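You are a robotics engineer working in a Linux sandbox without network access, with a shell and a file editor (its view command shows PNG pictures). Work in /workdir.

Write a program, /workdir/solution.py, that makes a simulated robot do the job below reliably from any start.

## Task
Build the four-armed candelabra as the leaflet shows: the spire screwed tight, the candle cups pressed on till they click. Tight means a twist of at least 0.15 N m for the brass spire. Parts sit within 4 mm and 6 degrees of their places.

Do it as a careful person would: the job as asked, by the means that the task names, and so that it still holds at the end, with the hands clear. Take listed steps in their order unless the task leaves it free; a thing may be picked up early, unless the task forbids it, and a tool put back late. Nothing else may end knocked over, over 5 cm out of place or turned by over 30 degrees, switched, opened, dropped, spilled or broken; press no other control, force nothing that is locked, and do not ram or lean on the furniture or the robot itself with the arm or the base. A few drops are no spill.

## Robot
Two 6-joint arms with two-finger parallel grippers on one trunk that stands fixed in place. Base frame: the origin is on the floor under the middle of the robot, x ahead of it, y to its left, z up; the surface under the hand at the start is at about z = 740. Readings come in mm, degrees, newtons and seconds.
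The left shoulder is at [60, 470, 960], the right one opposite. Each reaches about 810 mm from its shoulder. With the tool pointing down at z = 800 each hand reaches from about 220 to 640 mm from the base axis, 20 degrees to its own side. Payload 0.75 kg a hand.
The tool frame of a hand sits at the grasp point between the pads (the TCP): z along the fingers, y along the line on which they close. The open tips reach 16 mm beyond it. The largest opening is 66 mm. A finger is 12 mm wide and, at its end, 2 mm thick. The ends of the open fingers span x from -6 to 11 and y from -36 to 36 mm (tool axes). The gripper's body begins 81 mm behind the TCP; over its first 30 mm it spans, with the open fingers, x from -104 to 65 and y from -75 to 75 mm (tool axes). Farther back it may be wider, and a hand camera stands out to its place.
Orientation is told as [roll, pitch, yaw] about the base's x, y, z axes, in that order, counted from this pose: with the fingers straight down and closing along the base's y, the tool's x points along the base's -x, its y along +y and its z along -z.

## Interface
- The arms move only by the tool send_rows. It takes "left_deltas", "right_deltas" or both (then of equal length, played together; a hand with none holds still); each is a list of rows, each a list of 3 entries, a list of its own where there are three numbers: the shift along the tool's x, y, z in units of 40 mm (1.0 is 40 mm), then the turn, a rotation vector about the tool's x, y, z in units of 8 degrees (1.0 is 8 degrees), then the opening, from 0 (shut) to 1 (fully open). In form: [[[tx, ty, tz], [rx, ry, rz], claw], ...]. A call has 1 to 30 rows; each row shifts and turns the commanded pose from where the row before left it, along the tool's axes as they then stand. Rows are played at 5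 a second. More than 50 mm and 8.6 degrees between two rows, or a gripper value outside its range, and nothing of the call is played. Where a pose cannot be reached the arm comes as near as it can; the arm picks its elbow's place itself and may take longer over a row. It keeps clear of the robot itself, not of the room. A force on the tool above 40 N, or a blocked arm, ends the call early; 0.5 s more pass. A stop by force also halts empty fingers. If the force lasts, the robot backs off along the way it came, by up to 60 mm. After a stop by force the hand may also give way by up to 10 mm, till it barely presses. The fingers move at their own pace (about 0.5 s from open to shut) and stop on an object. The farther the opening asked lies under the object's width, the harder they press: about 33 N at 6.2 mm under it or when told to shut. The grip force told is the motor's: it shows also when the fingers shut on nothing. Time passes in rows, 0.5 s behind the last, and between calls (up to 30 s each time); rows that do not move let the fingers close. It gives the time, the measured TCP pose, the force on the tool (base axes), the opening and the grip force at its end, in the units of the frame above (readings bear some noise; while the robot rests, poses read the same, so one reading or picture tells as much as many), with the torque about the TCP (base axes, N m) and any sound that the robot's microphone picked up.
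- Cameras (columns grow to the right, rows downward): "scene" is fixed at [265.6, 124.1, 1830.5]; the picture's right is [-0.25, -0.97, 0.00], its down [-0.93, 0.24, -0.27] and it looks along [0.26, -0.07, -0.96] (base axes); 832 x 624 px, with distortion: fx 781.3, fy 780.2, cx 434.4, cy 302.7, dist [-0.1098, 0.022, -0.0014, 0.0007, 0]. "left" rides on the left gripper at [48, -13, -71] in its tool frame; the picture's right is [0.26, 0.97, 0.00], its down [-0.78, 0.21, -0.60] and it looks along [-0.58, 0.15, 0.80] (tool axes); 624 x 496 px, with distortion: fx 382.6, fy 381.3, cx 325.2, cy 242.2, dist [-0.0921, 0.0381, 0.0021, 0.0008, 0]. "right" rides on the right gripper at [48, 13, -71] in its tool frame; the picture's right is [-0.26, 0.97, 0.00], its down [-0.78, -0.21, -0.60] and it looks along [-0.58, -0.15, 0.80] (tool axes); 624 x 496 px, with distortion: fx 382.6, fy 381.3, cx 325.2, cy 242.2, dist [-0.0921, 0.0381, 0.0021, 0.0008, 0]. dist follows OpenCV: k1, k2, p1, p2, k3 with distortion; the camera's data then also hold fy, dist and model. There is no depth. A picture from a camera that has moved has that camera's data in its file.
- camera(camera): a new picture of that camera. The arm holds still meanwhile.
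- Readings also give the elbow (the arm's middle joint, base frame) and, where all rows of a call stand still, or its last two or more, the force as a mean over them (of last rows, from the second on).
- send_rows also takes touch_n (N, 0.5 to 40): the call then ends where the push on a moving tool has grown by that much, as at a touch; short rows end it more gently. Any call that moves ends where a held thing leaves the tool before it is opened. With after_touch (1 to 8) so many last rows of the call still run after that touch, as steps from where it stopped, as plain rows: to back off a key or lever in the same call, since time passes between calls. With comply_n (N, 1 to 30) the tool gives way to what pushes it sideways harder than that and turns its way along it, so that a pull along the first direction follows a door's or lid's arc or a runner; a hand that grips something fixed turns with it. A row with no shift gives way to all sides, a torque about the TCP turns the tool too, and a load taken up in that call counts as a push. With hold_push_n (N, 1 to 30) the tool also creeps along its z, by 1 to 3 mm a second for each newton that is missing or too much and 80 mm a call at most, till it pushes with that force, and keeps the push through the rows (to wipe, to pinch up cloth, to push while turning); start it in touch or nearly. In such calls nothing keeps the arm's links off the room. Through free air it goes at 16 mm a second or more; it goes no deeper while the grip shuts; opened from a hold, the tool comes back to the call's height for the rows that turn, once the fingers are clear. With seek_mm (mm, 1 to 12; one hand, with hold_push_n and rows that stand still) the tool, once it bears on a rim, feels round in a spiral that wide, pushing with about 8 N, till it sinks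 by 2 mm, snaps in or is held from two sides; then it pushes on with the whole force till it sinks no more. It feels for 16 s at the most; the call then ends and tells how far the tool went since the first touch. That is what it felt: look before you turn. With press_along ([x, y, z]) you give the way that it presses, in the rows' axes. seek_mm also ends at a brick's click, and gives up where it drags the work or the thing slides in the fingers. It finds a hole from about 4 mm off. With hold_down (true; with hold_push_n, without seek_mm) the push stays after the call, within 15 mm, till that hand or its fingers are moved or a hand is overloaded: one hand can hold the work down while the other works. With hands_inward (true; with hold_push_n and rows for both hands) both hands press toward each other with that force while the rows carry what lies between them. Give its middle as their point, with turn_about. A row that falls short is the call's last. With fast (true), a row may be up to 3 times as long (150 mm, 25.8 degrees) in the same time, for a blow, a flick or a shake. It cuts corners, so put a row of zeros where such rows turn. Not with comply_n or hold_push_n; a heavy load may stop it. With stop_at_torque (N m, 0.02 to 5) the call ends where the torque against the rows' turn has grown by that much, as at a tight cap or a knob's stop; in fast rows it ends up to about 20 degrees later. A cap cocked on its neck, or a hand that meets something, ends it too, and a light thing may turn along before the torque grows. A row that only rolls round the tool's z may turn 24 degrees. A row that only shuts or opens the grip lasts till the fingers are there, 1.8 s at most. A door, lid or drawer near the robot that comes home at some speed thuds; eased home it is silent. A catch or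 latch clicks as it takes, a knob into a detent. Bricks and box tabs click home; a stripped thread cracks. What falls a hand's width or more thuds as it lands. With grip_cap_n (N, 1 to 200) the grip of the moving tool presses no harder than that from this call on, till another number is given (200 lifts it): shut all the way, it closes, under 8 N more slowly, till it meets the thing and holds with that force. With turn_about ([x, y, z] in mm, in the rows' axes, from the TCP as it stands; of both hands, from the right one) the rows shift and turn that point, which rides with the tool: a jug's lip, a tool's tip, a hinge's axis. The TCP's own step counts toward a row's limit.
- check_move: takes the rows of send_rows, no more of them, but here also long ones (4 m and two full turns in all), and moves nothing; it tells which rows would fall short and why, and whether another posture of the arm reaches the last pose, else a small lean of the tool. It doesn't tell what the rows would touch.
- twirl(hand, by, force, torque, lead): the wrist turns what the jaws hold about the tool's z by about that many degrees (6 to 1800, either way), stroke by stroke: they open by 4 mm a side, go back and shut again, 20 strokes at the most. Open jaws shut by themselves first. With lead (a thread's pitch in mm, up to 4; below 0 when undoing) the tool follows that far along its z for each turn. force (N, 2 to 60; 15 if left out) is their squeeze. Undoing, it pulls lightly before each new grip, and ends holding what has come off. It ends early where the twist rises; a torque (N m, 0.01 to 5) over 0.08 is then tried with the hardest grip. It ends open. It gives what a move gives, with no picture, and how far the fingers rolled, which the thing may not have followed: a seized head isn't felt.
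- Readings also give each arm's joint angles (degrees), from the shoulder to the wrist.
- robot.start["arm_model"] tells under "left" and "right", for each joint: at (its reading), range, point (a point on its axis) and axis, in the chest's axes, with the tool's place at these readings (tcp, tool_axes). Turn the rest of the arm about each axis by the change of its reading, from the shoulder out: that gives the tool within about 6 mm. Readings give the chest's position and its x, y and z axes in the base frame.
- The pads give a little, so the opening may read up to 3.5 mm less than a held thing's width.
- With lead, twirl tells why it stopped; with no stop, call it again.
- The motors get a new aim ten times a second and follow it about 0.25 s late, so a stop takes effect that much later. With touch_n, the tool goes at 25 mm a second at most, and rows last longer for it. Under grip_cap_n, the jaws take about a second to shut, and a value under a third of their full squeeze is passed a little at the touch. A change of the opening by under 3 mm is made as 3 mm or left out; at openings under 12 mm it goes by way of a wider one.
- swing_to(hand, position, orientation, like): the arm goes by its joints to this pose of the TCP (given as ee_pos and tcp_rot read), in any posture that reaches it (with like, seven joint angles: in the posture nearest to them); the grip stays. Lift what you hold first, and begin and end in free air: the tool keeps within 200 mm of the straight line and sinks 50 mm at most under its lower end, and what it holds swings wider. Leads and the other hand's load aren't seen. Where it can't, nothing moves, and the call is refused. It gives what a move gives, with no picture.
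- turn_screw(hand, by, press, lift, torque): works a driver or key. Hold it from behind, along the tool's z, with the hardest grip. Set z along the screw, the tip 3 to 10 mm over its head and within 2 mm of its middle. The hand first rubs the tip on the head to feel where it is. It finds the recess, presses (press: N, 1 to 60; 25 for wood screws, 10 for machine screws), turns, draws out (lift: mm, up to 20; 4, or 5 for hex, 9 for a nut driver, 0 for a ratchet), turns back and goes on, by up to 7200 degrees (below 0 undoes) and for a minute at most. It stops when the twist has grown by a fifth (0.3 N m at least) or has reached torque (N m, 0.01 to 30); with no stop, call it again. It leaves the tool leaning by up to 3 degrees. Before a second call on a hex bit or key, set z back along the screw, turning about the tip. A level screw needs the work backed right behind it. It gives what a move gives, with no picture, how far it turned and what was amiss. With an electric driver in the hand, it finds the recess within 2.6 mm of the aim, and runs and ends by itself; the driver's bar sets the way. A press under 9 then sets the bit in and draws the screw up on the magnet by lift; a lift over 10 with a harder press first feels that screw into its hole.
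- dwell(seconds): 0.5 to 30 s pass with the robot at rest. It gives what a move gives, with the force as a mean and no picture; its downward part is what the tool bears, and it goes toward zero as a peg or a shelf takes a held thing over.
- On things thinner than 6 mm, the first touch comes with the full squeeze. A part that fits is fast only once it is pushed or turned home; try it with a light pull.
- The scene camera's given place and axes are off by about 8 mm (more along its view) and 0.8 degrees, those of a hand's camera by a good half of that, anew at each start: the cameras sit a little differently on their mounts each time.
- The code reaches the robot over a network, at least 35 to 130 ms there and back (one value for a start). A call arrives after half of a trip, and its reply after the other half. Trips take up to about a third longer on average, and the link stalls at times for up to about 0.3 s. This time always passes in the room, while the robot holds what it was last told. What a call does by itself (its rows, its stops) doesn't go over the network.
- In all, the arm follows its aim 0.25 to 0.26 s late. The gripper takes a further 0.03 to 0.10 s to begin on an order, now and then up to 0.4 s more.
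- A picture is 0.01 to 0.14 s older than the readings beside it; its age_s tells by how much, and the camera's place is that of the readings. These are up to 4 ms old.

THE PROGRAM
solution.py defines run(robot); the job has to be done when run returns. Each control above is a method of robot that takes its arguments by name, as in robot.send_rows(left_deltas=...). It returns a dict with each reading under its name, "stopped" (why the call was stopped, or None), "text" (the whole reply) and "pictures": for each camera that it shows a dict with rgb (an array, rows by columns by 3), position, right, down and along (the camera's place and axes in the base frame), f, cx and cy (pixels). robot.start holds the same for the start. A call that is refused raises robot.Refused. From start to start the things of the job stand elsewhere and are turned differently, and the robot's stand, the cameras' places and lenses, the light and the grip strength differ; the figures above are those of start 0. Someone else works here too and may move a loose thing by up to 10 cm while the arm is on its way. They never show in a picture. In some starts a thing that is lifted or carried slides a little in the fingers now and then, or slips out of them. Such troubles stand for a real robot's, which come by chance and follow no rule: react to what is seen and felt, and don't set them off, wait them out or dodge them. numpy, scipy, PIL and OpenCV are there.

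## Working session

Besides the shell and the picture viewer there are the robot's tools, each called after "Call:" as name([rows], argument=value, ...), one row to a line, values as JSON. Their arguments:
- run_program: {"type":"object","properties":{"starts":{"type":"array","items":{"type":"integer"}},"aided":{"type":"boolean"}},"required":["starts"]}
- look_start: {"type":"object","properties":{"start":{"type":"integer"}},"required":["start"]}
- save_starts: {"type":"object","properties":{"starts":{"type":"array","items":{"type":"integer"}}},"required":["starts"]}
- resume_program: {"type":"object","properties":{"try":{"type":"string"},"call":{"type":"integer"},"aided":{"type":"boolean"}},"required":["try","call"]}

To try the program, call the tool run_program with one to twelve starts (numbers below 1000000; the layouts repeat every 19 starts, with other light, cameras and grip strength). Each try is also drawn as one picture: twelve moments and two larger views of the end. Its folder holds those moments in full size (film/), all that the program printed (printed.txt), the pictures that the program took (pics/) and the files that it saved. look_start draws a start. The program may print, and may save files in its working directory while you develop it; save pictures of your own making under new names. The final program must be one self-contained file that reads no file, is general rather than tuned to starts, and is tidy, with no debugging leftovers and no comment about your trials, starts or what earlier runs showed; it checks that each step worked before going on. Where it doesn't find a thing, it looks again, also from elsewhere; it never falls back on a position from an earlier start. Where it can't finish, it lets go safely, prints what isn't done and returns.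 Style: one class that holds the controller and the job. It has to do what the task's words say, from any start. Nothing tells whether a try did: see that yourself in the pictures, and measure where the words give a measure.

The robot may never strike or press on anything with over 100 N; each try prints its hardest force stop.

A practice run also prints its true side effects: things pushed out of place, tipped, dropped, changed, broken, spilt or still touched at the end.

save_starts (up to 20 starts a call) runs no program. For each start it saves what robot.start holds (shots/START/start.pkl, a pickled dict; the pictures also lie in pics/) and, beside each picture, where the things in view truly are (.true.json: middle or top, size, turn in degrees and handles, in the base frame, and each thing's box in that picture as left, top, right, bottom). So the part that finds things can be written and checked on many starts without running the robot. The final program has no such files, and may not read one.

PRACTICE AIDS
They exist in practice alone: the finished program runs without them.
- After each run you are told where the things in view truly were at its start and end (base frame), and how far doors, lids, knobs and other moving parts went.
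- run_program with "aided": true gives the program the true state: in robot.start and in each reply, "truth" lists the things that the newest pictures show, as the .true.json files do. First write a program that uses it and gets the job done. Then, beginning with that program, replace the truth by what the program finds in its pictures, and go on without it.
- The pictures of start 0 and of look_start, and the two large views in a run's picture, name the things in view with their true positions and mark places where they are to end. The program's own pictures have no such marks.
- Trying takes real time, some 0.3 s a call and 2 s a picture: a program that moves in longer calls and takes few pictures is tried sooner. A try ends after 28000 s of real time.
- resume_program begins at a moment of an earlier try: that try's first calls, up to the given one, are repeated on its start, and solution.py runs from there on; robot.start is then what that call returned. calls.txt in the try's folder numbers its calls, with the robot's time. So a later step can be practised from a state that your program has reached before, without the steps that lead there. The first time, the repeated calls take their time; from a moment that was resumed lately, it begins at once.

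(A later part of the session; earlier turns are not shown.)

```bash
cd /workdir && sed -n 331,720p src/o_job.py
```

```text
        held = self.held_belief(hand)
        self.follow_work(views, hosts, [held])
        frame, cover = hosts[0].pose, cover_of(self.standing())
        mouth = seat @ shift(0, 0, 0 if arm.held.kind == "arm" else slide)
        shape = solid([cropped(moved(SHAPES[p.kind], invert(frame) @ p.pose), mouth[:3, 3], MOUTH_RANGE) for p in hosts],
                      rod=hosts[0].kind == "foot")
        near = belief(shape, frame, (2, 2, 1.5, 0.015, 0.015, 0.015), frame @ mouth)
        fit([near, held], views, (5, 3, 2, 1.5, 1), cover[norm(cover - near.pivot[:3, 3]) > MOUTH_RANGE + 6], [0.2, 1.5], 300)
        arm.grip = invert(self.tool(hand)) @ held.pose
        return near.pose @ seat if SHAPES[arm.held.kind].folds else nearest_like(arm.held.kind, near.pose @ seat, held.pose)

    def height_over(self, hand, goal):
        """Where the held part's leading end is, in the axes of its goal."""
        arm = self.arms[hand]
        end = shift(0, 0, -TENON * (arm.held.kind == "arm"))
        return (invert(goal @ end) @ self.tool(hand) @ arm.grip @ end)[:3, 3]

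    def watch(self, hand, goal, slide, eyes):
        """Brings the other hand's camera to where it sees the seat's mouth, from another side than these eyes."""
        arm, helper = self.arms[hand], OTHER[hand]
        way = goal @ shift(0, 0, np.linspace(0, slide, 4)) @ invert(arm.grip)
        blocks = [b for tool in [*way, way[0] @ shift(0, 0, -HOVER)] for b in arm_blocks(hand, inverse(hand, tool), OPEN)[:7]]
        mouth = carry(goal, lattice([-5, 5], [-5, 5], np.array([-3, 4, 11]) + (0 if arm.held.kind == "arm" else slide)))
        places = self.viewpoints(helper, mouth, eyes + [self.eye(hand, self.tool(hand))] * 2, heights=(8, 20, 35),
                                 avoid=[block_obstacle(*b) for b in blocks if np.isfinite(b[1]).all()])
        any(self.go(helper, q) for q in places)
        eyes.append(self.eye(helper, self.tool(helper)))

    def enter(self, hand, seat, slide, hosts):
        """Pecks lightly at the seat's mouth with the held part; returns the goal, and whether the part is seen to be in."""
        arm = self.arms[hand]
        for peck in range(3):
            for _ in range(3):
                goal = self.sight(hand, seat, slide, hosts)
                near = norm(self.height_over(hand, goal) - [0, 0, slide + 4.5]) < 3
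                self.settle(hand, goal @ shift(0, 0, slide + 4.5) @ invert(arm.grip))
                self.moved(hand, None)
                if near:
                    break
            aside = self.chance.normal(size=2) * 0.3 * peck
            self.moved(hand, self.glide(hand, goal @ shift(*aside, slide - PECK) @ invert(arm.grip), 3, free=False))
            goal = self.sight(hand, seat, slide, hosts)
            x, y, z = self.height_over(hand, goal)
            if z < slide - min(PECK, slide - PROUD.get(arm.held.kind, 0)) / 2 and np.hypot(x, y) < 3.5:
                return goal, True
            self.withdraw(hand, goal, slide + 5)
        return goal, False

    def withdraw(self, hand, goal, height):
        """Draws the held part up along its seat's axis, to this height at least."""
        rise = max(height - self.height_over(hand, goal)[2], 4)
        self.moved(hand, self.glide(hand, shift(*rise * goal[:3, 2]) @ self.tool(hand), 6, free=False))

    def slide_on(self, hand, goal, slide):
        """Lowers the held part along its seat's axis, feeling about where it catches."""
        arm, caught = self.arms[hand], 0
        proud = PROUD.get(arm.held.kind, 0)
        while caught < 9:
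            height = self.height_over(hand, goal)[2]
            aim = max(height - (5 if caught else 9 if height > slide - 22 else 36), proud - 3)
            angle, reach = 2.4 * caught, np.interp(caught, [1, 2, 8], [0, 1, 2.2])
            twist = rad(dict(hub=1.8, arm=0.7).get(arm.held.kind, 0) * caught) * (-1) ** caught
            target = goal @ shift(reach * np.cos(angle), reach * np.sin(angle), aim) @ turn(2, twist)
            self.moved(hand, self.glide(hand, target @ invert(arm.grip), 3 if height - aim < 10 else 6, free=False))
            reached = self.height_over(hand, goal)[2]
            if reached < proud + max(2.5, slide / 10) and aim < proud + 1:
                break
            caught = caught + 1 if reached > aim + 2.5 else 0

    def press(self, hand, goal):
        """Presses the held cup down, harder and harder, till it clicks or gives way."""
        arm = self.arms[hand]
        for force in range(7, 22, 3):
            tool = goal @ shift(0, 0, PROUD["cup"] - 3) @ invert(arm.grip)
            stopped, (x, y, z) = self.push(hand, tool, -force * goal[:3, 2]), self.height_over(hand, goal)
            if stopped or arm.held.fast or np.hypot(x, y) > 6 or z < -9:
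                break
        self.relax(hand)

    def is_on(self, hand, goal, slide):
        """Whether the held part is so far down its seat that it stays there when it is let go."""
        part = self.arms[hand].held
        if part.kind == "cup" and part.fast:
            return True
        self.regard(hand, [self.snap(hand), self.snap(OTHER[hand])])
        x, y, z = self.height_over(hand, goal)
        return np.hypot(x, y) < 8 and z < max(0.4 * slide, min(slide - 1, 15))

    def drive_home(self, hand, goal, slide):
        """Takes the held part down its seat, and a cup on till it clicks."""
        self.slide_on(hand, goal, slide)
        if not self.arms[hand].held.fast and self.arms[hand].held.kind == "cup":
            self.press(hand, goal)

    def put_on(self, hand, goal, slide, hosts):
        """Slides the held part onto its seat, while the other hand watches from the side. Returns where it went."""
        arm, seat, eyes = self.arms[hand], invert(hosts[0].pose) @ goal, []
        part = arm.held
        self.park(OTHER[hand])
        self.travel(hand, goal @ shift(0, 0, slide + 12) @ invert(arm.grip))
        try:
            for _ in range(2):
                self.watch(hand, goal, slide, eyes)
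                goal, entered = self.enter(hand, seat, slide, hosts)
                if entered:
                    self.drive_home(hand, goal, slide)
                    if self.is_on(hand, goal, slide):
                        return goal
                self.withdraw(hand, goal, slide + 12)
        except Trouble:
            if arm.held and self.is_on(hand, goal, slide):
                return goal
            if arm.held:
                self.withdraw(hand, goal, slide + 16)
            raise
        part.failures, arm.firm = part.failures + 1, False
        raise Trouble(f"the {part.kind} does not go on")

    def twist(self, hand):
        """The torque that is read against a clockwise roll of the tool, friction included."""
        return -np.dot(self.reply[hand + "_ft_torque"], self.tool(hand)[:3, 2])

    def screw(self, hand, goal):
        """Turns the spire, which the hand holds on the rod's tip, stroke by stroke till it is tight.

        Long strokes run it down till the twist rises. Short ones then tighten it as far as the pads hold."""
        arm, friction, snug, firm = self.arms[hand], [], False, 0
        height, spire = np.clip(self.height_over(hand, goal)[2], 0, THREAD), arm.held
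        spire.pose, arm.held, arm.load = goal @ shift(0, 0, height), None, 0.0
        try:
            self.park(OTHER[hand])
            for stroke in range(24):
                start, twists = SIDE[hand] * arm.q[5], []
                for step in range(1, 5) if snug else ():
                    self.roll(hand, start + rad(3.5) * step)
                    twists.append(self.twist(hand) - np.mean(friction))
                snug = np.mean(twists[1:]) > TIGHT / 2 if snug else bool(self.roll(hand, STROKE, 11, stop_at_torque=0.12))
                firm += bool(twists) and np.sort(twists)[-2] > TIGHT + 0.02
                height = max(0, height - (SIDE[hand] * arm.q[5] - start) / (2 * np.pi) * PITCH)
                self.relax(hand)
                self.grip(hand, SPIRE_OPENING)
                if firm == 3:
                    break
                self.moved(hand, self.roll(hand, rad(7) * (stroke % 3) - STROKE))
                friction.append(-self.twist(hand))
                self.anchor(hand)
                spire.pose = self.seats("spire")[0] @ shift(0, 0, height)
                self.follow_work([self.snap(hand)], self.built)
                tool = nearest_like("spire", spire.pose @ shift(0, 0, 19.5 - height) @ turn(0, np.pi), self.tool(hand))
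                self.settle(hand, tool @ shift(-2 * snug, 0, 0), 0.7)
                self.relax(hand)
                self.grip(hand, 0)
                if self.gap(hand) < 14:
                    break
        finally:
            spire.fast, arm.grip = firm > 0, invert(self.tool(hand)) @ spire.pose
            self.grip(hand, SPIRE_OPENING)
            self.glide(hand, self.tool(hand) @ shift(0, 0, -HOVER - 12), 7, free=False)

    def await_check(self, part, seat):
        """Counts a part as built in at this pose on the foot, till a look tells whether it is home."""
        self.pending, part.seat, part.tries = part, seat, 0
        self.built.append(part)

    def release(self, hand, goal):
        return self.screw(hand, goal) if self.arms[hand].held.kind == "spire" else self.let_go(hand)

    def install(self, hand, goal, slide):
        seat = invert(self.built[0].pose) @ goal
        goal = self.put_on(hand, goal, slide, self.built)
        self.await_check(self.arms[hand].held, seat)
        self.release(hand, goal)

    def measure_seat(self, part, views):
        """Fits the part that was put on last. Returns how far over its seat it is, which is infinite if it isn't there."""
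        shape, hosts, spread = SHAPES[part.kind], self.built[:-1], (1.5, 1.5, 4, 0.04, 0.04, 0.04)
        views = self.follow_work(views, hosts, [belief(shape, part.pose, spread)])
        home = hosts[0].pose @ part.seat
        guesses = [part.pose, home, facing(home[:3, 2], part.pose[:3, 0], home[:3, 3])]
        seen = max((fit([belief(shape, pose, spread)], views, (6, 4, 3, 2), cover_of(hosts), budget=300) for pose in guesses),
                   key=lambda b: b.support)
        there = seen.support > LEAST_SUPPORT and filled(shape, seen.pose, seen.views, cover_of(hosts), PAINT[part.kind]) > 0.5
        part.pose = seen.pose
        return abs((invert(home) @ seen.pose)[2, 3]) if there else np.inf

    def rework(self, part, goal):
        """Takes hold of a part on its seat again, by the grasp that is best there, and drives it home."""
        move = self.plan_move(part, goal[None], 10, regrasp=False)
        if move:
            self.park(OTHER[move.hand])
            self.travel(move.hand, part.pose @ move.grasp @ shift(0, 0, -HOVER))
            self.close_on(part, move)
            try:
                self.drive_home(move.hand, nearest_like(part.kind, goal, part.pose), SEATS[part.kind][2])
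            finally:
                if self.arms[move.hand].held:
                    self.release(move.hand, goal)

    def secure(self, part):
        """Sees whether the part that was put on last is home and fast. If not, takes hold of it again to make it so."""
        hand, arm = part.hand, self.arms[part.hand]
        hover = part.pose @ invert(arm.grip) @ shift(0, 0, -HOVER)
        if norm(self.tool(hand)[:3, 3] - hover[:3, 3]) > 30:
            self.travel(hand, hover)
        views = [self.snap(hand), self.snap(OTHER[hand])]
        off = self.measure_seat(part, views)
        if off > 2.5:
            points = carry(part.pose, SHAPES[part.kind].inner)
            views += self.look(OTHER[hand], points, [v.pose[:3, 3] for v in views], heights=(8, 20, 35))
            off = self.measure_seat(part, views)
        clicked, goal = part.kind == "cup" and part.fast, self.built[0].pose @ part.seat
        if off == np.inf and not clicked:
            self.lose(part, "has not stayed on its seat")
        part.fast |= part.kind == "cup" and part.tries > 0 and off < 2.5
        if not (clicked or part.fast and off < 2.5 or part.tries == 3):
            part.tries += 1
            return self.rework(part, goal)
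        self.faults += [f"the {part.kind} sits {off:.0f} mm off its seat"] * int(off > 4 and not clicked)
        seat = nearest_like(part.kind, min(self.seats(part.kind), key=lambda s: norm(s[:3, 3] - goal[:3, 3])), part.pose)
        spin = step_between(seat, part.pose)[3:] * dict(arm=[1, 1, 1], hub=[0, 0, 1]).get(part.kind, 0)
        part.pose, self.pending = nudged(seat, np.r_[0, 0, 0, spin]), None

    # ------------------------------------------------------------ the steps

    def loose(self, *kinds):
        """The parts, of these kinds or of any, that are yet to be built in and whose places are known."""
        return [p for p in self.standing(self.rack, *self.built) if p.sure and p.kind in (kinds or COUNT)]

    def seats(self, kind):
        host, seats, _ = SEATS[kind]
        return [p.pose @ seat for p in self.built if p.kind == host for seat in seats]

    def open_seats(self, kind):
        """The seats that wait for a part of this kind, the farthest from the side where such parts lie first."""
        seats = [s for s in self.seats(kind) if all(p.kind != kind or norm(p.pose[:2, 3] - s[:2, 3]) > 15 for p in self.built)]
        return sorted(seats, key=lambda seat: -remoteness(kind, seat))

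    def covered(self, part):
        """Whether another part lies on this one."""
        others = [shape_obstacle(SHAPES[p.kind], p.pose) for p in self.loose() if p is not part]
        rising = carry(shift(0, 0, np.arange(8, LIFT, 3)) @ part.pose, SHAPES[part.kind].cloud[:, :3])
        return np.sum(distances(others, rising).min(0) < 1) > 12

    def free_up(self, parts):
        """Takes up one of these parts, or else a neighbour, by whatever grasp there is, or brings it into better reach."""
        def apart(a, b):
            return distance_to_shape(SHAPES[a.kind], a.pose, carry(b.pose, SHAPES[b.kind].cloud[:, :3])).min()
        near = [p for p in self.loose() if p.kind != "foot" and any(p is not q and apart(p, q) < FAR for q in parts)]
        for part in sorted([p for p in parts if p.kind != "foot"] + near, key=lambda p: 2 * self.covered(p) + p.failures // 3):
            def plan():
                ways = [rough for rough in (False, True) if self.plan_take(part, self.room(part), rough)]
                return next(filter(None, (self.plan_aside(part, rough) for rough in ways)), None)
            move, far, awkward = plan(), is_far(part), not self.plan_take(part, self.furniture)
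            if awkward and (not move or far and part.failures % 3 < 2) and self.push_nearer(part):
                return
            if awkward and far and (not move or part.failures > 2) and self.rake_nearer(part):
                return
            if move:
                part.failures += 1
                return self.lift(self.take(part, move, plan))
        self.doubt, self.patience = EVERYTHING, self.patience - PATIENCE // 4
        raise Trouble(f"no {parts[0].kind} can be taken")

    def gather(self):
        """Brings a cup or pan that no grasp reaches nearer, while there is still a scroll arm to rake with; tells whether it did."""
        stranded = [p for p in self.loose("pan", "cup") if is_far(p) and p.failures < 3
                    and not any(self.plan_take(p, self.furniture, rough) for rough in (False, True))]
        return any(self.push_nearer(part) or self.rake_nearer(part) for part in stranded)

    def stand_foot(self):
        """Clears a way for the foot, which is too heavy to lift, and slides it to the site."""
        foot = self.loose("foot")[0]
        way, blockers = np.linspace(foot.pose[:2, 3], self.site[:2, 3], 12), []
        for part in self.loose(*SEATS):
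            apart = norm(carry(part.pose, SHAPES[part.kind].cloud[:, :3])[:, None, :2] - way).min(0)
            blockers += [part] * int(part.failures < 3 and (apart[-1] < 105 or apart.min() < min(68, apart[0] - 3)))
        move = None if blockers else self.plan_drag(foot, self.site)
        if not move:
            return self.free_up(blockers or [foot])
        hand = self.take(foot, move, lambda: self.plan_drag(foot, self.site))
        arm = self.arms[hand]
        goal = nearest_like("foot", self.site, foot.pose) @ invert(arm.grip)
        try:
            self.moved(hand, self.glide(hand, goal, 6, free=False))
            behind = step_between(self.tool(hand), goal) * [1, 1, 0, 0, 0, 0]
            self.moved(hand, self.glide(hand, nudged(goal, np.clip(behind, -30, 30)), 6, free=False))
        finally:
            if arm.held:
                self.let_go(hand)
        views = [self.snap(hand)]
        views += self.look(OTHER[hand], carry(foot.pose, SHAPES["foot"].inner), [views[0].pose[:3, 3]], ranges=(250, 300))
        seen = fit([belief(SHAPES["foot"], foot.pose, (8, 8, 5, 0.1, 0.1, 0.02), foot.pose)], views, (14, 9, 5, 3, 2),
                   cover_of(self.standing(foot)), [0.2] + [1.5] * (len(views) - 1), 400)
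        if seen.support < LEAST_SUPPORT:
            self.lose(foot, "is not where it was left")
        foot.pose, foot.failures = seen.pose, foot.failures + 1
        off = step_between(nearest_like("foot", self.site, foot.pose), foot.pose)
        if norm(off[3:5]) < rad(3) and (norm(off[:2]) < 18 and abs(off[5]) < rad(15) or foot.failures > 3):
            foot.pose = facing(self.site[:3, 2], foot.pose[:3, 0], foot.pose[:3, 3])
            self.built.append(foot)

    def fetch(self, kind, rise):
        """Takes up a part of this kind for the next seat: one that is easy to bring there, and harder to bring elsewhere."""
        parts, seats = [p for p in self.loose(kind) if not self.covered(p)], self.open_seats(kind)
        for least, seat in product((-12, -26), seats):
            best, move, part = -np.inf, None, None
            for regrasp in (False, True):
                for candidate in parts:
                    bonus = remoteness(kind, candidate.pose) / 70
                    better = self.plan_move(candidate, seat[None], rise, max(best - bonus, least), regrasp)
                    best, move, part = (better.score + bonus, better, candidate) if better else (best, move, part)
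            if move:
                return self.lift(self.take(part, move, lambda: self.plan_move(part, seat[None], rise)))
        return self.free_up(self.loose(kind))

    def deliver(self, hand, slide):
        """Brings the held part to a seat, or to a place where it can be taken better."""
        part = self.arms[hand].held
        for seat in self.open_seats(part.kind):
            move = self.plan_move(part, seat[None], slide + 12)
            if move:
                return self.set_down(hand, move.end) if move.goal is None else self.install(hand, move.end, slide)
        return self.put_aside(hand)

    def advance(self):
        """Does the next thing that brings the job nearer to its end."""
        hand, kind = next((hand for hand in HANDS if self.arms[hand].held), None), self.due()
        if self.site is None:
            self.get_ready()
        elif hand and (self.doubt or self.arms[hand].held.kind != kind):
            self.put_aside(hand)
        elif hand:
            self.deliver(hand, SEATS[kind][2])
        elif self.doubt:
            self.take_stock()
        elif self.pending:
            self.secure(self.pending)
        elif not self.loose(kind):
            self.doubt, self.patience = EVERYTHING, self.patience - PATIENCE // 3
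        elif kind == "foot":
            self.stand_foot()
        elif kind != "arm" or not self.gather():
            self.fetch(kind, SEATS[kind][2] + 12)

    def get_ready(self):
        """Calibrates the robot and finds the tray, the leaflet and the parts."""
        for hand in HANDS:
            self.moved(hand, self.sweep(hand, [PARK]))
        views = self.survey()
        self.leaflet, self.rack = find_leaflet(self.calibrate(views).marks), SimpleNamespace(kind="rack", sure=True)
        self.place_tray(views)
        place = (self.tray @ shift(-TRAY_HALF[0] - 88, 10 - self.tray[1, 3], 0))[:3, 3]
        self.parts, self.site = [self.rack], facing(self.tray[:3, 2], np.array([1.0, 0, 0]), place)
        self.search_all(views)

    def to_do(self):
        """How many parts of each kind are yet to be built in, in the leaflet's order."""
        left = {kind: count - sum(p.kind == kind and p is not self.pending for p in self.built) for kind, count in COUNT.items()}
        return {kind: count for kind, count in left.items() if count}

    def due(self):
        return next(iter(self.to_do()), None)

    def attempt(self, step, *arguments):
        try:
            step(*arguments)
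        except (Trouble, ValueError, self.robot.Refused) as trouble:
            print(trouble)

    def build(self):
        """Does the whole job, and tells what is left undone if it cannot."""
        while self.due() and self.patience > 0:
            before = self.to_do()
            self.attempt(self.advance)
            self.patience = self.patience - 1 if self.to_do() == before else PATIENCE
        for hand in HANDS:
            for _ in range(3):
                self.attempt(self.put_aside if self.arms[hand].held else self.park, hand)
        self.faults += [f"{count} x {kind} not built in" for kind, count in self.to_do().items()]
        self.faults += [f"the {p.kind} is not fast" for p in self.built if not p.fast]
        print("Not done: " + "; ".join(self.faults) if self.faults else "The candelabra is built.")
```

```bash
cd /workdir && cat src/n_plan.py
```

```text
    # ------------------------------------------------------------ planning

    def standing(self, *but):
        """The parts that are known to stand or lie somewhere."""
        but += tuple(arm.held for arm in self.arms.values())
        return [p for p in self.parts if p.sure and not any(p is b for b in but)]

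    def room(self, *but):
        """The furniture and the parts as obstacles, the lost ones where they were last."""
        parts = self.standing(*but) + [p for p in self.parts if not p.sure]
        return self.furniture + [shape_obstacle(SHAPES[p.kind], p.pose) for p in parts]

    def other_arm(self, hand):
        """The other arm and what it holds, as obstacles."""
        other = OTHER[hand]
        arm, blocks = self.arms[other], arm_blocks(other, self.joints(other), self.gap(other))
        held = [shape_obstacle(SHAPES[arm.held.kind], self.tool(other) @ arm.grip)] if arm.held else []
        return [block_obstacle(*b) for b in blocks] + held

    def ease(self, hand, q):
        """How well the arm works in these postures: about 0 if well, and minus infinity if not at all."""
        motors = q - self.arms[hand].errors[:6]
        margin = np.degrees(np.minimum(motors - JOINT_MIN, JOINT_MAX - motors))
        with np.errstate(invalid="ignore", over="ignore"):
            strain = np.sum([0, 0.5, 1, 0.5, 1, 0.5] * np.exp(-margin / [9, 4, 12, 9, 14, 9]), -1)
            return np.where(margin.min(-1) > 0, -strain, -np.inf)

    def options(self, hand, kind, poses, grips, rise, seat=False):
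        """Rates taking or putting a part at each pose, in each of its like turns and with each grasp.

        Obstacles are left for check, which is only asked about the options that matter."""
        spins = symmetries(kind)
        poses = poses[:, None] @ spins
        score = np.full(poses.shape[:2] + grips.widths.shape, -np.inf, np.float16)
        for some in in_chunks(np.arange(len(poses)), 1 + 50000 // score[0].size):
            heights = ((invert(self.tray) @ poses[some])[:, :, None, 2:3] @ grips.tools)[..., 0, :]
            likely = (heights[..., 2] < 0.2) & (np.abs(heights[..., 1]) < 0.75) & (heights[..., 3] > 5)
            if seat and kind == "spire":
                likely &= (grips.tools[:, 2, 2] < -np.cos(rad(6))) & (grips.tools[:, 2, 3] < 24)
            likely[likely] = np.all(heights[likely] @ HAND_CORNERS.T > -GRAZE, -1)
            pose, spin, grip = np.nonzero(likely)
            tools = poses[some[pose], spin] @ grips.tools[grip]
            score[some[pose], spin, grip] = self.ease(hand, inverse(hand, tools)) - (0.5 if seat else 1.5) * tools[:, 2, 1] ** 2
        return SimpleNamespace(hand=hand, poses=poses, spins=spins, grips=grips, rise=rise, seat=seat, score=score,
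                               best=score.max(1).astype(np.float32), checked=set())

    def check(self, table, entry, room):
        """Lowers the score of one option by how tight its way in and out is."""
        hand, grips, (pose, spin, grip) = table.hand, table.grips, entry
        tool = table.poses[pose, spin] @ grips.tools[grip]
        up = shift(0, 0, np.linspace(0, table.rise, int(table.rise / 16) + 2)[1:]) @ tool
        q = inverse(hand, np.concatenate([tool @ shift(0, 0, -np.array([0, 8, 22, HOVER])), up]))
        ease, spare = self.ease(hand, q), np.inf
        if ease.min() == -np.inf or np.abs(np.diff(q[np.r_[3:-1:-1, 4:len(q)]], axis=0)).max() > 0.5:
            spare = -1
        for postures, gap in [(q[:1], grips.openings[grip]), (q[1:4], grips.openings[grip]), (q[4:], grips.widths[grip]),
                              (q[3:4], grips.openings[grip] if table.seat else OPEN)]:
            spare = spare if spare < 0 else min(spare, spare_room(room, hand, postures, gap).min() + grips.leeways[grip])
        table.score[entry] -= np.exp(-spare / 3) + 0.5 * (ease[0] - ease.min()) if spare >= 0 else np.inf
        table.best[pose, grip] = table.score[pose, :, grip].max()
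        table.checked.add(entry)

    def best_moves(self, takes, goals, rests, room, least):
        """The best chain of moves from a take, by way of rests, to a goal; None if none scores above the least.

        Each argument holds one table for each hand. Returns the chain's score and its first move."""
        merits = takes[0].grips.merits
        while True:
            holding, resting = [np.array([t.best.max(0) for t in goals])], []
            for _ in range(int(np.clip(-least / 6, 2, 4)) if rests else 0):
                at_rest = np.array([t.best for t in rests])
                resting.append(np.max(at_rest + (merits + holding[-1])[:, None], (0, 2)) - REGRASP)
                holding.append(np.maximum(holding[-1], np.max(at_rest + resting[-1][:, None], 1)))
            total = np.array([t.best[0] for t in takes]) + merits + holding[-1]
            if total.max() <= least:
                return None
            hand, grip = np.unravel_index(total.argmax(), total.shape)
            chain = [(takes[hand], 0, grip)]
            for level in range(len(resting), 0, -1):
                if holding[level][hand, grip] > holding[level - 1][hand, grip]:
                    rest = np.argmax(at_rest[hand, :, grip] + resting[level - 1])
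                    chain.append((rests[hand], rest, grip))
                    onward = at_rest[:, rest] + merits + holding[level - 1]
                    hand, grip = np.unravel_index(onward.argmax(), onward.shape)
                    chain.append((rests[hand], rest, grip))
            chain.append((goals[hand], goals[hand].best[:, grip].argmax(), grip))
            chain = [(table, (pose, table.score[pose, :, grip].argmax(), grip)) for table, pose, grip in chain]
            if all(entry in table.checked for table, entry in chain):
                (take, (_, spin, grip)), (put, (goal, put_spin, _)) = chain[:2]
                return SimpleNamespace(score=total.max(), hand=take.hand, grasp=take.spins[spin] @ take.grips.tools[grip],
                                       width=take.grips.widths[grip], opening=take.grips.openings[grip],
                                       firm=not take.grips.leeways[grip], end=put.poses[goal, put_spin],
                                       goal=goal if len(chain) == 2 else None)
            for table, entry in chain:
                if entry not in table.checked:
                    self.check(table, entry, room)

    def rests(self, part, leans, away):
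        """Poses with these leans in which a part can wait on free places of the table or the tray, so far from the site."""
        shape, spots = SHAPES[part.kind], lattice(np.arange(275, 560, 15.0), np.arange(-440, 441, 20.0), [TABLE])
        spots[:, 2] -= over_floor(self.tray, spots)
        others = [shape_obstacle(SHAPES[p.kind], p.pose) for p in self.standing(part)] + self.furniture[2:]
        spokes = np.vstack([turn(2, np.arange(12) * np.pi / 6)[:, :3, 0], [0, 0, 0]])
        free = distances(others, spots[:, None] + 0.8 * shape.reach * spokes + [0, 0, 8]).min(1) > 14
        free &= np.abs(over_floor(self.tray, spots[:, None] + (0.8 * shape.reach + 11) * spokes)).max(1) < FELT / 2
        centre = self.built[0].pose if self.built else self.site
        spots = spots[free & (norm(spots[:, :2] - centre[:2, 3]) > away + shape.reach)]
        spots = np.unique([spots[norm(spots[:, :2] - wish).argmin()] for wish in WAITING_PLACES], axis=0)
        turns = [turn(2, yaw) @ turn(int(part.kind != "arm"), rad(lean)) @ shift(*-shape.middle)
                 for lean in leans for yaw in rad(np.arange(0, 360, 15) if lean else np.arange(0, 90, 15)[:1 + 2 * shape.folds])]
        poses = [rested(part.kind, shift(*spot) @ t, self.tray) for spot in spots for t in turns]
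        if part.kind == "arm" and leans is RESTS["arm"]:
            room, body = self.room(part, self.rack), shape.cloud[::4, :3]
            upright = [self.rack.pose @ shift(0, y, 0) @ way for y in RACK_HOLES for way in QUARTERS[::2]]
            poses += [pose for pose in upright if distances(room, carry(pose, body)).min() > 6]
        return np.array(poses)

    def choice_of(self, part, found):
        """A table of grasps whose merits are shuffled the more, the more often the part has given trouble."""
        grips = grasp_table(found)
        grips.merits = grips.merits + 0.25 * min(part.failures, 4) * self.chance.normal(size=len(found))
        return grips

    def plan_take(self, part, room, rough=False):
        """The best grasp of a part, whatever is to follow; None if there is none."""
        grips = self.choice_of(part, grasps(part.kind, rough))
        takes = [self.options(hand, part.kind, part.pose[None], grips, LIFT) for hand in HANDS]
        return self.best_moves(takes, takes, [], room, -30)

    def plan_move(self, part, goals, rise, least=-30, regrasp=True, rough=False):
        """The first move of the best way to bring a part, held or not, to one of the goals; None if there is no way.

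        The goals are seats that it enters from the height rise, or without that places to set it down."""
        room, holder = self.room(part), next((arm for arm in self.arms.values() if arm.held is part), None)
        hold = [(invert(holder.grip), holder.width, holder.release, 0.0, 2.5)] if holder else []
        grips = self.choice_of(part, hold + grasps(part.kind, rough) * (regrasp or not holder))
        takes = [self.options(hand, part.kind, part.pose[None], grips, LIFT) for hand in HANDS]
        fits = [self.options(hand, part.kind, goals, grips, rise or LIFT, bool(rise)) for hand in HANDS]
        for take, put in zip(takes, fits) if holder else ():
            take.checked, take.best[:] = {(0, spin, 0) for spin in range(len(take.spins))}, -np.inf
            take.best[0, 0] = 0 if holder is self.arms[take.hand] else -np.inf
            put.best[:, 0] += 0 if holder.firm or not rise else -np.inf
        move = self.best_moves(takes, fits, [], room, least)
        least = move.score if move else least
        if regrasp and least < -REGRASP and (holder or self.best_moves(takes, takes, [], room, -30)):
            poses = self.rests(part, RESTS[part.kind], 100)
            rests = [self.options(hand, part.kind, poses, grips, LIFT) for hand in HANDS]
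            move = self.best_moves(takes, fits, rests, room, least) or move
        return move

    def plan_aside(self, part, rough=False):
        """The move that takes a part out of the way: to a pose in which it rests, or else as upright as can be."""
        for leans in [RESTS[part.kind]] + [[lean, -lean] for lean in range(25, 180, 25)]:
            move = self.plan_move(part, self.rests(part, leans, 180), None, regrasp=False, rough=rough)
            if move:
                move.steady = leans is RESTS[part.kind]
                return move
        return None

    def plan_drag(self, foot, site):
        """The best grasp by which to slide the foot, which is too heavy to lift, to the site; None if there is none."""
        room, grips, end = self.room(foot), self.choice_of(foot, grasps("foot")), nearest_like("foot", site, foot.pose)
        way = np.array([nudged(foot.pose, share * step_between(foot.pose, end)) for share in np.linspace(0, 1, 6)])
        tables = [self.options(hand, "foot", way, grips, 10) for hand in HANDS]
        while True:
            total = np.array([table.score.mean(0) for table in tables]) + grips.merits
            hand, spin, grip = np.unravel_index(total.argmax(), total.shape)
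            table = tables[hand]
            unchecked = [(pose, spin, grip) for pose in range(len(way)) if (pose, spin, grip) not in table.checked]
            if total.max() == -np.inf:
                return None
            if not unchecked:
                return SimpleNamespace(score=total.max(), hand=table.hand, grasp=table.spins[spin] @ grips.tools[grip],
                                       width=grips.widths[grip], opening=grips.openings[grip], firm=True)
            self.check(table, unchecked[0], room)

    def slides(self, part):
        """The shifts along the table that bring a part nearer to a shoulder: the gain, the hand and the shift."""
        body = carry(part.pose, SHAPES[part.kind].cloud[::3, :3])
        middle = body.mean(0)
        for heading, length in lattice(rad(range(0, 360, 15)), [140, 80, 40]):
            slide = length * (self.tray @ turn(2, heading))[:3, 0]
            if middle[0] + slide[0] > 300 and distances(self.furniture, body + np.linspace(0, slide, 8)[:, None]).min() > -2.5:
                for hand in HANDS:
                    gain = norm(middle - shoulder(hand)) - norm(middle + slide - shoulder(hand))
                    if gain > 0.25 * length:
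                        yield gain, hand, slide

    def can_sweep(self, hand, tool, slide, gap, part, rake=None):
        """Whether the hand can come down to this pose, shift against the part and rise again."""
        up, along = shift(0, 0, np.array([HOVER, 28, 12, 0])), shift(*np.linspace(0, slide, 16).T) @ tool
        q = inverse(hand, np.concatenate([up @ tool, along, up @ along[-1]]))
        return (self.ease(hand, q).min() > -np.inf and spare_room(self.room(rake), hand, q[:4], gap).min() > 3
                and spare_room(self.room(part, rake), hand, q[4:], gap).min() > 3)

    def plan_push(self, part):
        """The best stroke by which the fingertips push a part toward a shoulder: the hand, its first pose and its shift."""
        body, room, strokes = carry(part.pose, SHAPES[part.kind].cloud[::3, :3]), self.room(), []
        behind, below, bearing, tilt, roll = lattice([7, 14, 24], [-3, 1, 5], *map(rad, (range(-90, 91, 15), range(0, 80, 10),
                                                                                         range(0, 360, 45)))).T
        middle, turns = body.mean(0), turn(2, bearing) @ turn(1, np.pi - tilt) @ turn(2, roll) @ shift(0, 0, -14)
        for gain, hand, slide in self.slides(part):
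            way = unit(slide)
            tips = middle - np.outer(np.max((middle - body) @ way) + behind, way) - np.outer(below, UP)
            tools, slides = shift(*tips.T) @ turns, slide + np.outer(behind, way)
            ease = np.minimum(*(self.ease(hand, inverse(hand, t)) for t in (tools, shift(*slides.T) @ tools)))
            score = ease + gain / 25 + below / 6 - behind / 30 - 2 * np.abs(tools[:, :3, 1] @ way)
            strokes += [(score[i], hand, tools[i], slides[i]) for i in np.flatnonzero(score > -np.inf)]
        for _, hand, tool, slide in sorted(strokes, key=lambda stroke: -stroke[0]):
            free = distances(room, hand_points(tool, PUSHING_GAP, COARSE_PROBES)).min() > 3
            if free and self.can_sweep(hand, tool, slide, PUSHING_GAP, part):
                return hand, tool, slide
        return None

    def rake_poses(self, part, hand, slide):
        """Poses of a scroll arm close behind a part, in which it takes the part along when it is shifted so."""
        body, rake = carry(part.pose, SHAPES[part.kind].inner), thinned(SHAPES["arm"].cloud[:, :3], 6)
        frame = facing(self.tray[:3, 2], slide, body.mean(0))
        floor, outline = -over_floor(self.tray, frame[:3, 3]), cKDTree(carry(invert(frame), body)[:, 1:])
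        room, found = self.room(), []
        for _ in range(24):
            yaw, pitch, roll, back, aside = self.chance.uniform([0, 0, 0, 10, -20], [2 * np.pi] * 3 + [55, 20], (500, 5)).T
            poses = turn(2, yaw) @ turn(1, pitch) @ turn(0, roll)
            x, y, z = carry(poses, rake[carry(poses, rake)[..., 2].argmin(1), None])[:, 0].T
            poses = shift(-back - x, aside - y, floor + 4 - z) @ poses
            points = carry(poses, rake)
            hits = (outline.query(points[..., 1:], distance_upper_bound=4)[0] < 4) & (points[..., 0] < 0)
            overlap = np.minimum(*(np.where(hits, side * points[..., 1], -np.inf).max(1) for side in (1, -1)))
            poses = frame @ poses[overlap > 6]
            swept = carry(poses, rake) + np.linspace(0, slide, 9)[:, None, None]
            found.append(poses[(distances(room, swept[0]).min(1) > 4.5) & (distances(self.furniture, swept).min((0, 2)) > 3.5)])
        poses = np.concatenate(found)
        return poses[np.argsort(norm(poses[:, :3, 3] - shoulder(hand)))[:400]]

    def plan_rake(self, part, rakes):
        """The move by which one of these scroll arms comes behind a part to sweep it toward a shoulder; None if there is none."""
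        for _, hand, slide in sorted(self.slides(part), key=lambda s: norm(part.pose[:3, 3] + s[2] - shoulder(s[1]))):
            behind = self.rake_poses(part, hand, slide)
            for rake in rakes:
                poses = behind
                for _ in range(8):
                    move = len(poses) and self.plan_move(rake, poses, None, regrasp=False)
                    if not move:
                        break
                    if self.can_sweep(move.hand, move.end @ move.grasp, slide, move.width, part, rake):
                        return SimpleNamespace(**vars(move), rake=rake, slide=slide)
                    poses = np.delete(poses, move.goal, 0)
        return None

    def route(self, hand, goal):
        """Postures by which the arm gets to the goal with room to spare."""
        arm, start, room = self.arms[hand], self.joints(hand), self.room() + self.other_arm(hand)
        load = carry(arm.grip, thinned(SHAPES[arm.held.kind].cloud[:, :3], 7)) if arm.held else None
        gap = self.gap(hand) if arm.held else arm.opening
        ends = forward(hand, np.array([start, goal]))
        spare_at_ends = spare_room(room, hand, np.array([start, goal]), gap, COARSE_PROBES, load)

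        def passable(a, b, margin):
            count = int(np.abs(b - a) @ JOINT_LEVERS / 24) + 2
            q = np.linspace(a, b, count)
            tools = forward(hand, q)
            away = np.maximum(norm(tools[:, None, :3, 3] - ends[:, :3, 3]), 100 * norm(q[:, None] - [start, goal]))
            wanted = np.minimum(margin, (spare_at_ends - 1.5 + 0.2 * away).min(1))
            return all(np.all(spare_room(room, hand, q[k::4], gap, COARSE_PROBES, load) >= wanted[k::4]) for k in range(min(4, count)))

        raised = shift(0, 0, np.array([50, 110, 180, 250]))[:, None] @ ends
        across = [nudged(a, step_between(a, b) * share) for a, b in raised for share in (1 / 3, 2 / 3)]
        tucked = np.array([start, goal]) + rad([[0, -15, 0, 0, 0, 0], [0, -35, 10, 0, 0, 0]])[:, None]
        vias = np.vstack([inverse(hand, np.concatenate([*raised, across, ends @ shift(0, 0, -70)])), *tucked, PARK])
        for margin, extra in ((16, 0), (12, 30), (5, 60)):
            scatter = np.linspace(start, goal, extra) + self.chance.normal(size=(extra, 6)) * rad([20, 20, 25, 30, 25, 30])
            nodes = np.vstack([vias, scatter])
            nodes = nodes[self.ease(hand, nodes) > -np.inf]
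            nodes = np.vstack([start, goal, nodes[spare_room(room, hand, nodes, gap, COARSE_PROBES, load) > margin]])
            cost, clear = norm((nodes[:, None] - nodes) * JOINT_LEVERS) + 40, set()
            while True:
                before = sparse.csgraph.dijkstra(cost, indices=1, return_predecessors=True)[1]
                if before[0] < 0:
                    break
                path = [0]
                while path[-1] != 1:
                    path.append(before[path[-1]])
                for i, j in zip(path, path[1:]):
                    if (i, j) not in clear and not passable(nodes[i], nodes[j], margin):
                        cost[i, j] = cost[j, i] = 0
                        break
                    clear.add((i, j))
                else:
                    return nodes[path[1:]]
        return None

    def viewpoints(self, hand, points, eyes, ranges=(170, 220, 290, 380), heights=(12, 28, 45, 62), avoid=()):
        """Postures, the best first, in which a hand's camera sees the points from another side than these eyes."""
        centre = points.mean(0)
        bearing, height, distance, roll = lattice(rad(np.arange(0, 360, 15)), rad(heights), ranges,
                                                  rad([0, -35, 35, -70, 70, -110, 110, 180])).T
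        aimed = shift(*centre) @ turn(2, bearing) @ turn(0, -np.pi / 2 - height) @ turn(2, roll) @ shift(0, 0, -distance)
        cameras = aimed @ turn(0, rad(-9))
        q = inverse(hand, cameras @ invert(self.mount(hand)))
        score = 0.5 * self.ease(hand, q) - distance / 200 - 0.1 * np.nan_to_num(norm(q - self.joints(hand)))
        for eye in eyes:
            score -= 2.5 * np.abs(unit(aimed[:, :3, 2] * [2, 2, 1]) @ unit((centre - eye) * [2, 2, 1])) ** 3
        room, cover, rated = self.room() + self.other_arm(hand) + list(avoid), cover_of(self.standing()), []
        cover = cover[norm(cover - centre) < 260]
        screens = arm_blocks(OTHER[hand], self.joints(OTHER[hand]), self.gap(OTHER[hand]))
        order = np.argsort(-score)[:np.sum(score > -np.inf)]
        for batch in (order[i:i + 20] for i in range(0, len(order), 20)):
            if len(rated) > 2 and score[batch[0]] < max(merit for merit, _ in rated):
                break
            for i in batch[spare_room(room, hand, q[batch], OPEN, COARSE_PROBES) > 14]:
                view = copy(self.sample_views[hand])
                view.pose, view.blocks = cameras[i], screens + hand_blocks(forward(hand, q[i]), OPEN)[:2]
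                facing_eye = points + 6 * unit(cameras[i, :3, 3] - points)
                rated.append((score[i] - 4 * (1 - in_sight(view, facing_eye, cover).mean()), i))
        return [q[i] for _, i in sorted(rated, reverse=True)[:5]]
```

```bash
cd /workdir && cat dev/harness.py dev/full.py dev/sum.sh dev/mk.sh dev/figs.py dev/calls.py dev/r1.py
```

```text
import pickle, time, os, traceback, glob
np.set_printoptions(precision=1, suppress=True, linewidth=200)
cv2.setNumThreads(1)
LOG=open('log.txt','a',buffering=1)
def log(*a): print(*a,file=LOG)
FITS=[]
_fit=fit
def fit(beliefs,*a,**k):
    before=[b.pose for b in beliefs]; r=_fit(beliefs,*a,**k); FITS.append((beliefs,before)); del FITS[:-12]; return r
def _overlay(v,items,centre,radius,size=330):
    c,d=project(v,centre[None]); r=min(radius*v.lens[0,0]/max(d[0],30),330); s=size/2/r; M=np.array([[s,0,size/2-s*c[0,0]],[0,s,size/2-s*c[0,1]]])
    im=cv2.warpAffine(np.ascontiguousarray(v.rgb[...,::-1]),M,(size,size),flags=cv2.INTER_CUBIC)
    for (sh,T),col in zip(items,((0,0,255),(255,255,0),(0,255,0))):
        P,A,O=outline(sh,carry(invert(T),v.pose[None,:3,3])[0],int(150*max(1,sh.reach/radius)**1.5)); P=carry(T,P)
        if len(P):
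            for p in project(v,P[in_sight(v,P)])[0]@M[:,:2].T+M[:,2]: cv2.circle(im,(int(p[0]*16),int(p[1]*16)),14,col,-1,cv2.LINE_AA,4)
    return im
def sd(a,b): d=step_between(a,b); return f'{d[:3]}{np.degrees(d[3:])}'
def tilt(T): return round(float(np.degrees(np.arccos(-T[2,2]))))
class Dev(CandelabraBuilder):
    def __init__(self, robot):
        for h in HANDS: robot.start['pictures'].setdefault(h,dict(along=[0,0,1.],right=[1.,0,0],position=[0,0,0]))
        self.all_views=[]; self.calls=[]; self.t0=time.time(); self.ncall=0; self.nfig=0; super().__init__(robot); os.makedirs('fig',exist_ok=True)
    def say(self,*a): log(f'[{self.ncall}]',*a)
    def fig(self,label,views,items,centre,radius):
        if not views: return
        im=np.hstack([_overlay(v,items,centre,radius) for v in views[-3:]]); self.nfig+=1
        cv2.putText(im,f'{self.ncall} {label}',(4,16),0,.55,(255,255,255),2); cv2.imwrite(f'fig/{self.ncall:04d}_{self.nfig:03d}_{label}.jpg',im)
    def call(self, control, **a):
        self.ncall+=1; r=super().call(control, **a)
        self.calls.append((self.ncall,control,{k:v for k,v in a.items() if 'deltas' not in k},{k:v for k,v in r.items() if k not in('pictures','truth')},{h:(x.q,x.command) for h,x in self.arms.items()}))
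        if r['stopped']: self.say('   STOP',control,r['stopped'])
        for k in r:
            if 'sound' in k or 'hear' in k: self.say('   SOUND',r[k])
        return r
    def snap(self, camera):
        self.ncall+=1; v=super().snap(camera); v.ncall=self.ncall; w=copy(v); w.rgb=w.blocks=None; w.maps=[]; self.all_views.append(w); return v
    def calibrate(self,views):
        r=super().calibrate(views); self.say('calib',r.sightings,'jitter',np.sqrt((r.jitter[:,:3]**2).mean()).round(2)); return r
    def refit(self,part,views):
        before=part.pose; merits=[]; global judge; j=judge
        def spy(*a,**k): r=j(*a,**k); merits.append(round(float(r.merit),2)); return r
        judge=spy
        try: return super().refit(part,views)
        finally:
            judge=j; sh=SHAPES[part.kind]; self.say('  refit',part.kind,merits,sd(before@shift(*sh.middle),part.pose@shift(*sh.middle)),f'low {over_floor(self.tray,carry(part.pose,sh.cloud[:,:3])).min():.1f}')
            self.keep(part.kind,part.pose,views,'refit'); self.fig('refit_'+part.kind,views,[(sh,part.pose)],carry(part.pose,sh.middle[None])[0],sh.reach*1.3)
    def take(self,part,move,plan):
        self.say('take',part.kind,part.pose[:3,3].round(),move.hand,'tilt',tilt(part.pose@move.grasp),'at',move.grasp[:3,3].round(),f'w {move.width:.1f} score {move.score:.1f}','seat' if getattr(move,'goal',0) is not None else 'rest',f't={time.time()-self.t0:.0f}')
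        h=super().take(part,move,plan); self.say(f'  gripped {self.gap(h):.1f}'); return h
    def regard(self,h,views):
        a=self.arms[h]; g=a.grip; global fit; f=fit; sup=[]
        def spy(*x,**k): r=f(*x,**k); sup.append(r); return r
        fit=spy
        try: r=super().regard(h,views)
        finally: fit=f
        b=[s for s in sup if s.pose is a.held.pose][0]; P=shift(PAD_MIDDLE,0,8)
        self.say(f'  held {a.held.kind} gap {self.gap(h):.1f} moved {r:.1f} sup {sup[0].support:.2f}/{sup[0].count} max {max(s.support for s in sup):.2f}','' if b is sup[0] else f'SWITCH {b.support:.2f}/{b.count}',sd(P,a.grip@invert(g)@P))
        if len(views)==1 or r>4: self.fig('held_'+a.held.kind,b.views,[(b.shape,b.pose)],carry(b.pose,b.shape.middle[None])[0],b.shape.reach*1.3)
        return r
    def push(self,h,tool,F):
        r=super().push(h,tool,F); self.say(f'   push {norm(F):.0f}',(self.tool(h)-tool)[:3,3],self.reply.get(h+'_mean force'),self.gap(h)); return r
    def anchor(self,h):
        q,n=self.arms[h].q,self.ncall; super().anchor(h)
        if n!=self.ncall:
            d=step_between(forward(h,q),forward(h,self.arms[h].q))
            if norm(d[:3])>4: self.say('   anchor',h,d[:3],np.degrees(self.arms[h].q-q))
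    def shove(self,part,h,tool,slide):
        self.say('SHOVE',part.kind,part.pose[:3,3].round(),h,slide,tilt(tool)); return super().shove(part,h,tool,slide)
    def enter(self,h,goal,slide,hosts):
        g,ok=super().enter(h,goal,slide,hosts); self.say('  ENTERED' if ok else '  NOT ENTERED'); return g,ok
    def withdraw(self,h,goal,height):
        self.say('  WITHDRAW',height); return super().withdraw(h,goal,height)
    def is_on(self,h,goal,slide):
        r=super().is_on(h,goal,slide); self.say('  HOME' if r else '  NOT HOME',self.height_over(h,goal)); return r
    def close_on(self,part,move):
        if part is self.pending: self.say('RETAKE',part.kind,move.hand,tilt(part.pose@move.grasp),move.grasp[:3,3].round())
        return super().close_on(part,move)
    def take_stock(self):
        self.say('STOCK',self.doubt); return super().take_stock()
    def search_seats(self,views):
        p=self.pending; super().search_seats(views)
        if self.pending is not p: self.say('FOUND ON SEAT',self.pending.kind,sd(self.built[0].pose@self.pending.seat,self.pending.pose))
    def search(self,views,*a):
        before=[(p,p.sure) for p in self.parts]; t=time.process_time(); r=super().search(views,*a)
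        new=[p for p in self.parts if p.sure and not any(p is q and s for q,s in before)]
        self.say('search',len(views),a[:1],f'{time.process_time()-t:.0f}s',*[f'{p.kind}{p.pose[:3,3].round().astype(int)}' for p in new],'missing',{k:c for k,c in self.missing().items() if c})
        if len(new)<6:
            for p in new: sh=SHAPES[p.kind]; self.fig('found_'+p.kind,best_views(views,sh,p.pose,3),[(sh,p.pose)],carry(p.pose,sh.middle[None])[0],sh.reach*1.6)
        return r
    def attempt(self,step,*a):
        try: step(*a)
        except (Trouble,ValueError,self.robot.Refused) as t:
            self.troubles+=1; self.say('TROUBLE',t,'|',' '.join(f.name for f in traceback.extract_tb(t.__traceback__)[1:]))
            if not isinstance(t,Trouble): log(traceback.format_exc())
        if self.site is not None: self.save()
        if self.stop_when(self): raise SystemExit
    troubles=0
    stop_when=staticmethod(lambda b:False)
    def stand_foot(self):
        try: super().stand_foot()
        finally:
            f=[p for p in self.parts if p.kind=='foot'][0]; self.say('foot',sd(nearest_like('foot',self.site,f.pose),f.pose),len(self.built),*[f'sup {x[0][0].support:.2f} {sd(np.eye(4),x[0][0].motion)}' for x in FITS[-1:]])
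    def let_go(self,h):
        self.say(f'  let go gap {self.gap(h):.1f}'); super().let_go(h)
    def follow_work(self,views,parts,others=()):
        try: return super().follow_work(views,parts,others)
        finally:
            a,c=FITS[-2][0][0],FITS[-1][0][0]; b=self.work=c if c.support>1.1*a.support else a
            self.say(f'  work sup {a.support:.2f} {c.support:.2f} n {b.count}','PUSHED'*(b is c),sd(np.eye(4),b.motion),'slack',*[(a.pose-v.pose)[:3,3] for a,v in zip(b.views[1:],views[1:])])
    def sight(self,hand,goal,slide,hosts):
        g=super().sight(hand,goal,slide,hosts); s,h=FITS[-1][0]; a=self.arms[hand]
        self.say(f'  sight seat {s.support:.2f}/{s.count}',sd(np.eye(4),s.motion),f'held {h.support:.2f}/{h.count}',sd(np.eye(4),h.motion),'at',self.height_over(hand,g)-[0,0,slide])
        self.keep(a.held.kind,h.pose,s.views,'sight'); self.fig('sight_'+a.held.kind,s.views,[(s.shape,s.pose),(h.shape,h.pose)],s.pivot[:3,3]+[0,0,6],40); return g
    def slide_on(self,hand,goal,slide):
        self.trace=(hand,goal); self.steps=[self.height_over(hand,goal)]
        try: return super().slide_on(hand,goal,slide)
        finally: self.trace=None; self.say('  slide',slide,*self.steps)
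    trace=None
    def glide(self,hand,*a,**k):
        r=super().glide(hand,*a,**k)
        if self.trace and self.arms[hand].held: self.steps.append(self.height_over(*self.trace))
        return r
    def measure_seat(self,part,views):
        r=super().measure_seat(part,views); w=self.work; s=max([f[0][0] for f in FITS[-3:]],key=lambda b:b.support); self.say('  SEATED',part.kind,f'{r:.1f} sup {s.support:.2f}/{s.count} fill {filled(s.shape,s.pose,s.views,cover_of(self.built[:-1]),PAINT[part.kind]):.2f}',sd(nearest_like(part.kind,self.built[0].pose@part.seat,part.pose),part.pose))
        self.keep(part.kind,s.pose,s.views,'seated'); self.fig('seated_'+part.kind,s.views,[(w.shape,w.pose),(s.shape,s.pose)],carry(s.pose,s.shape.middle[None])[0],max(45,s.shape.reach*1.3)); return r
    def set_down(self,hand,pose):
        self.say('  set down',pose[:3,3].round(),'tool',tilt(pose@invert(self.arms[hand].grip)),'lean',180-tilt(pose)); return super().set_down(hand,pose)
    KEEP=('arms','scene_errors','casts','sample_views','tray','leaflet','rack','site','parts','built','ncall','doubt','pending','patience','faults')
    def save(self):
        small={}
        for c,v in self.sample_views.items(): w=small[c]=copy(v); w.maps=[]; w.blocks=None; w.rgb=np.broadcast_to(np.uint8(0),v.rgb.shape).copy()[:,:,:0]
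        pickle.dump({k:getattr(self,k) for k in self.KEEP}|dict(sample_views=small),open(f'state_{self.ncall}.pkl','wb'))
    def restore(self,run,call):
        self.__dict__.update(pickle.load(open(glob.glob(f'/workdir/runs/{run}*/state_{call}.pkl')[0],'rb'))); self.furniture=furniture(self.tray,self.leaflet)
        for a in self.arms.values(): a.load=getattr(a,'load',0.0)
        for p in self.parts: p.pose=facing(p.pose[:3,2],p.pose[:3,0],p.pose[:3,3])
        self.call('dwell',seconds=.5)
    def twist(self,h):
        r=super().twist(h); self.twists.append(round(float(r),2)); return r
    def screw(self,h,goal):
        self.twists=[]
        try: return super().screw(h,goal)
        finally: self.say('  twists',*self.twists)
    def note(self,*a): self.say('   ',*[np.round(x,2) if isinstance(x,(list,float)) else [l for l in x.split('\n') if not l.startswith(('left_','right_','chest','time','right joints','left joints'))] if isinstance(x,str) else x for x in a])
    sets=None
    def keep(self,kind,pose,views,tag):
        if self.sets is not None:
            vs=[copy(v) for v in views]
            for v in vs: v.maps=[]
            self.sets.append((kind,pose,vs,tag,self.ncall,[(p.kind,p.pose) for p in self.standing()]))
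    def truth(self,name):
        t=self.robot.camera(camera='scene').get('truth') or []; self.ncall+=1
        return [(np.round(x['centre'],1).tolist(),x.get('yaw'),x.get('tilt')) for x in t if name in x['name']]
    def dump(self, name='log.pkl'):
        if self.sets: pickle.dump(self.sets,open('sets.pkl','wb'))
        pickle.dump(dict(views=self.all_views,calls=self.calls,arms=self.arms,scene=self.scene_errors,casts=self.casts),open(name,'wb'))

def drive(robot,prepare=None,stop=None,sets=False):
    b=Dev(robot)
    if sets: b.sets=[]
    if stop: b.stop_when=stop
    try:
        if prepare: prepare(b)
        b.build()
    except SystemExit: pass
    except Exception: log(traceback.format_exc())
    finally: b.say(f'END built {len(b.built)} faults {b.faults} t={time.time()-b.t0:.0f} cpu={time.process_time():.0f}'); b.dump()
def run(robot): drive(robot,stop=lambda b:b.troubles>=8 or b.reply['time_s']>3200)
#!/bin/bash
for p in "$@"; do for d in /workdir/runs/$p*; do echo "== $(basename $d)"; grep -E "TROUBLE|Traceback|Error|END|STOP|SOUND (thud|crack)|search|SWITCH" $d/log.txt | cut -c1-${W:-190} | head -${N:-30}; done; done
#!/bin/bash
cd /workdir; cat src/[a-y]_*.py > dev/core.py
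if [ -n "$1" ]; then (echo 'import os; os.environ["OPENBLAS_NUM_THREADS"]="1"'; cat dev/core.py dev/harness.py "$@") > solution.py; else cat dev/core.py src/z_run.py > solution.py; fi
python3 -m py_compile solution.py
import sys,glob,cv2,numpy as np
run=sys.argv[1]; pats=sys.argv[2:] or ['']
fs=sorted(f for f in glob.glob(f'/workdir/runs/{run}*/fig/*.jpg') if any(p in f.split('/')[-1] for p in pats))
ims=[cv2.imread(f) for f in fs]; rows=[]; cur=[]; W=1650
for im in ims:
    if sum(i.shape[1] for i in cur)+im.shape[1]>W: rows.append(cur); cur=[]
    cur.append(im)
rows.append(cur); rows=[np.hstack(r) for r in rows]; W=max(r.shape[1] for r in rows)
cv2.imwrite('/workdir/view/f.png',np.vstack([np.pad(r,((0,0),(0,W-r.shape[1]),(0,0))) for r in rows])); print(len(fs))
from u import *
L=load(sys.argv[1]); h={'l':'left','r':'right'}[sys.argv[2]]; a0,a1=int(sys.argv[3]),int(sys.argv[4])
for n,c,a,r,arms in L['calls']:
    if a0<=n<=a1:
        q,cmd=arms[h]
        print(n,c[:5],a or '',f"t{r['time_s']}",forward(h,q)[:3,3],'cmd+',forward(h,cmd)[:3,3]-forward(h,q)[:3,3],np.degrees(q-cmd),'F',np.array(r.get(h+'_mean force') or r[h+'_wrist_force']),'T',r[h+'_ft_torque'],r[h+'_finger_gap'],r['stopped'] or '')
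def run(robot):
    call={24:('032_start24',258),30:('032_start30',263)}[START]
    drive(robot,prepare=lambda b:b.restore(*call),stop=lambda b:b.troubles>=5 or len(b.built)>=6 and not b.pending)
```

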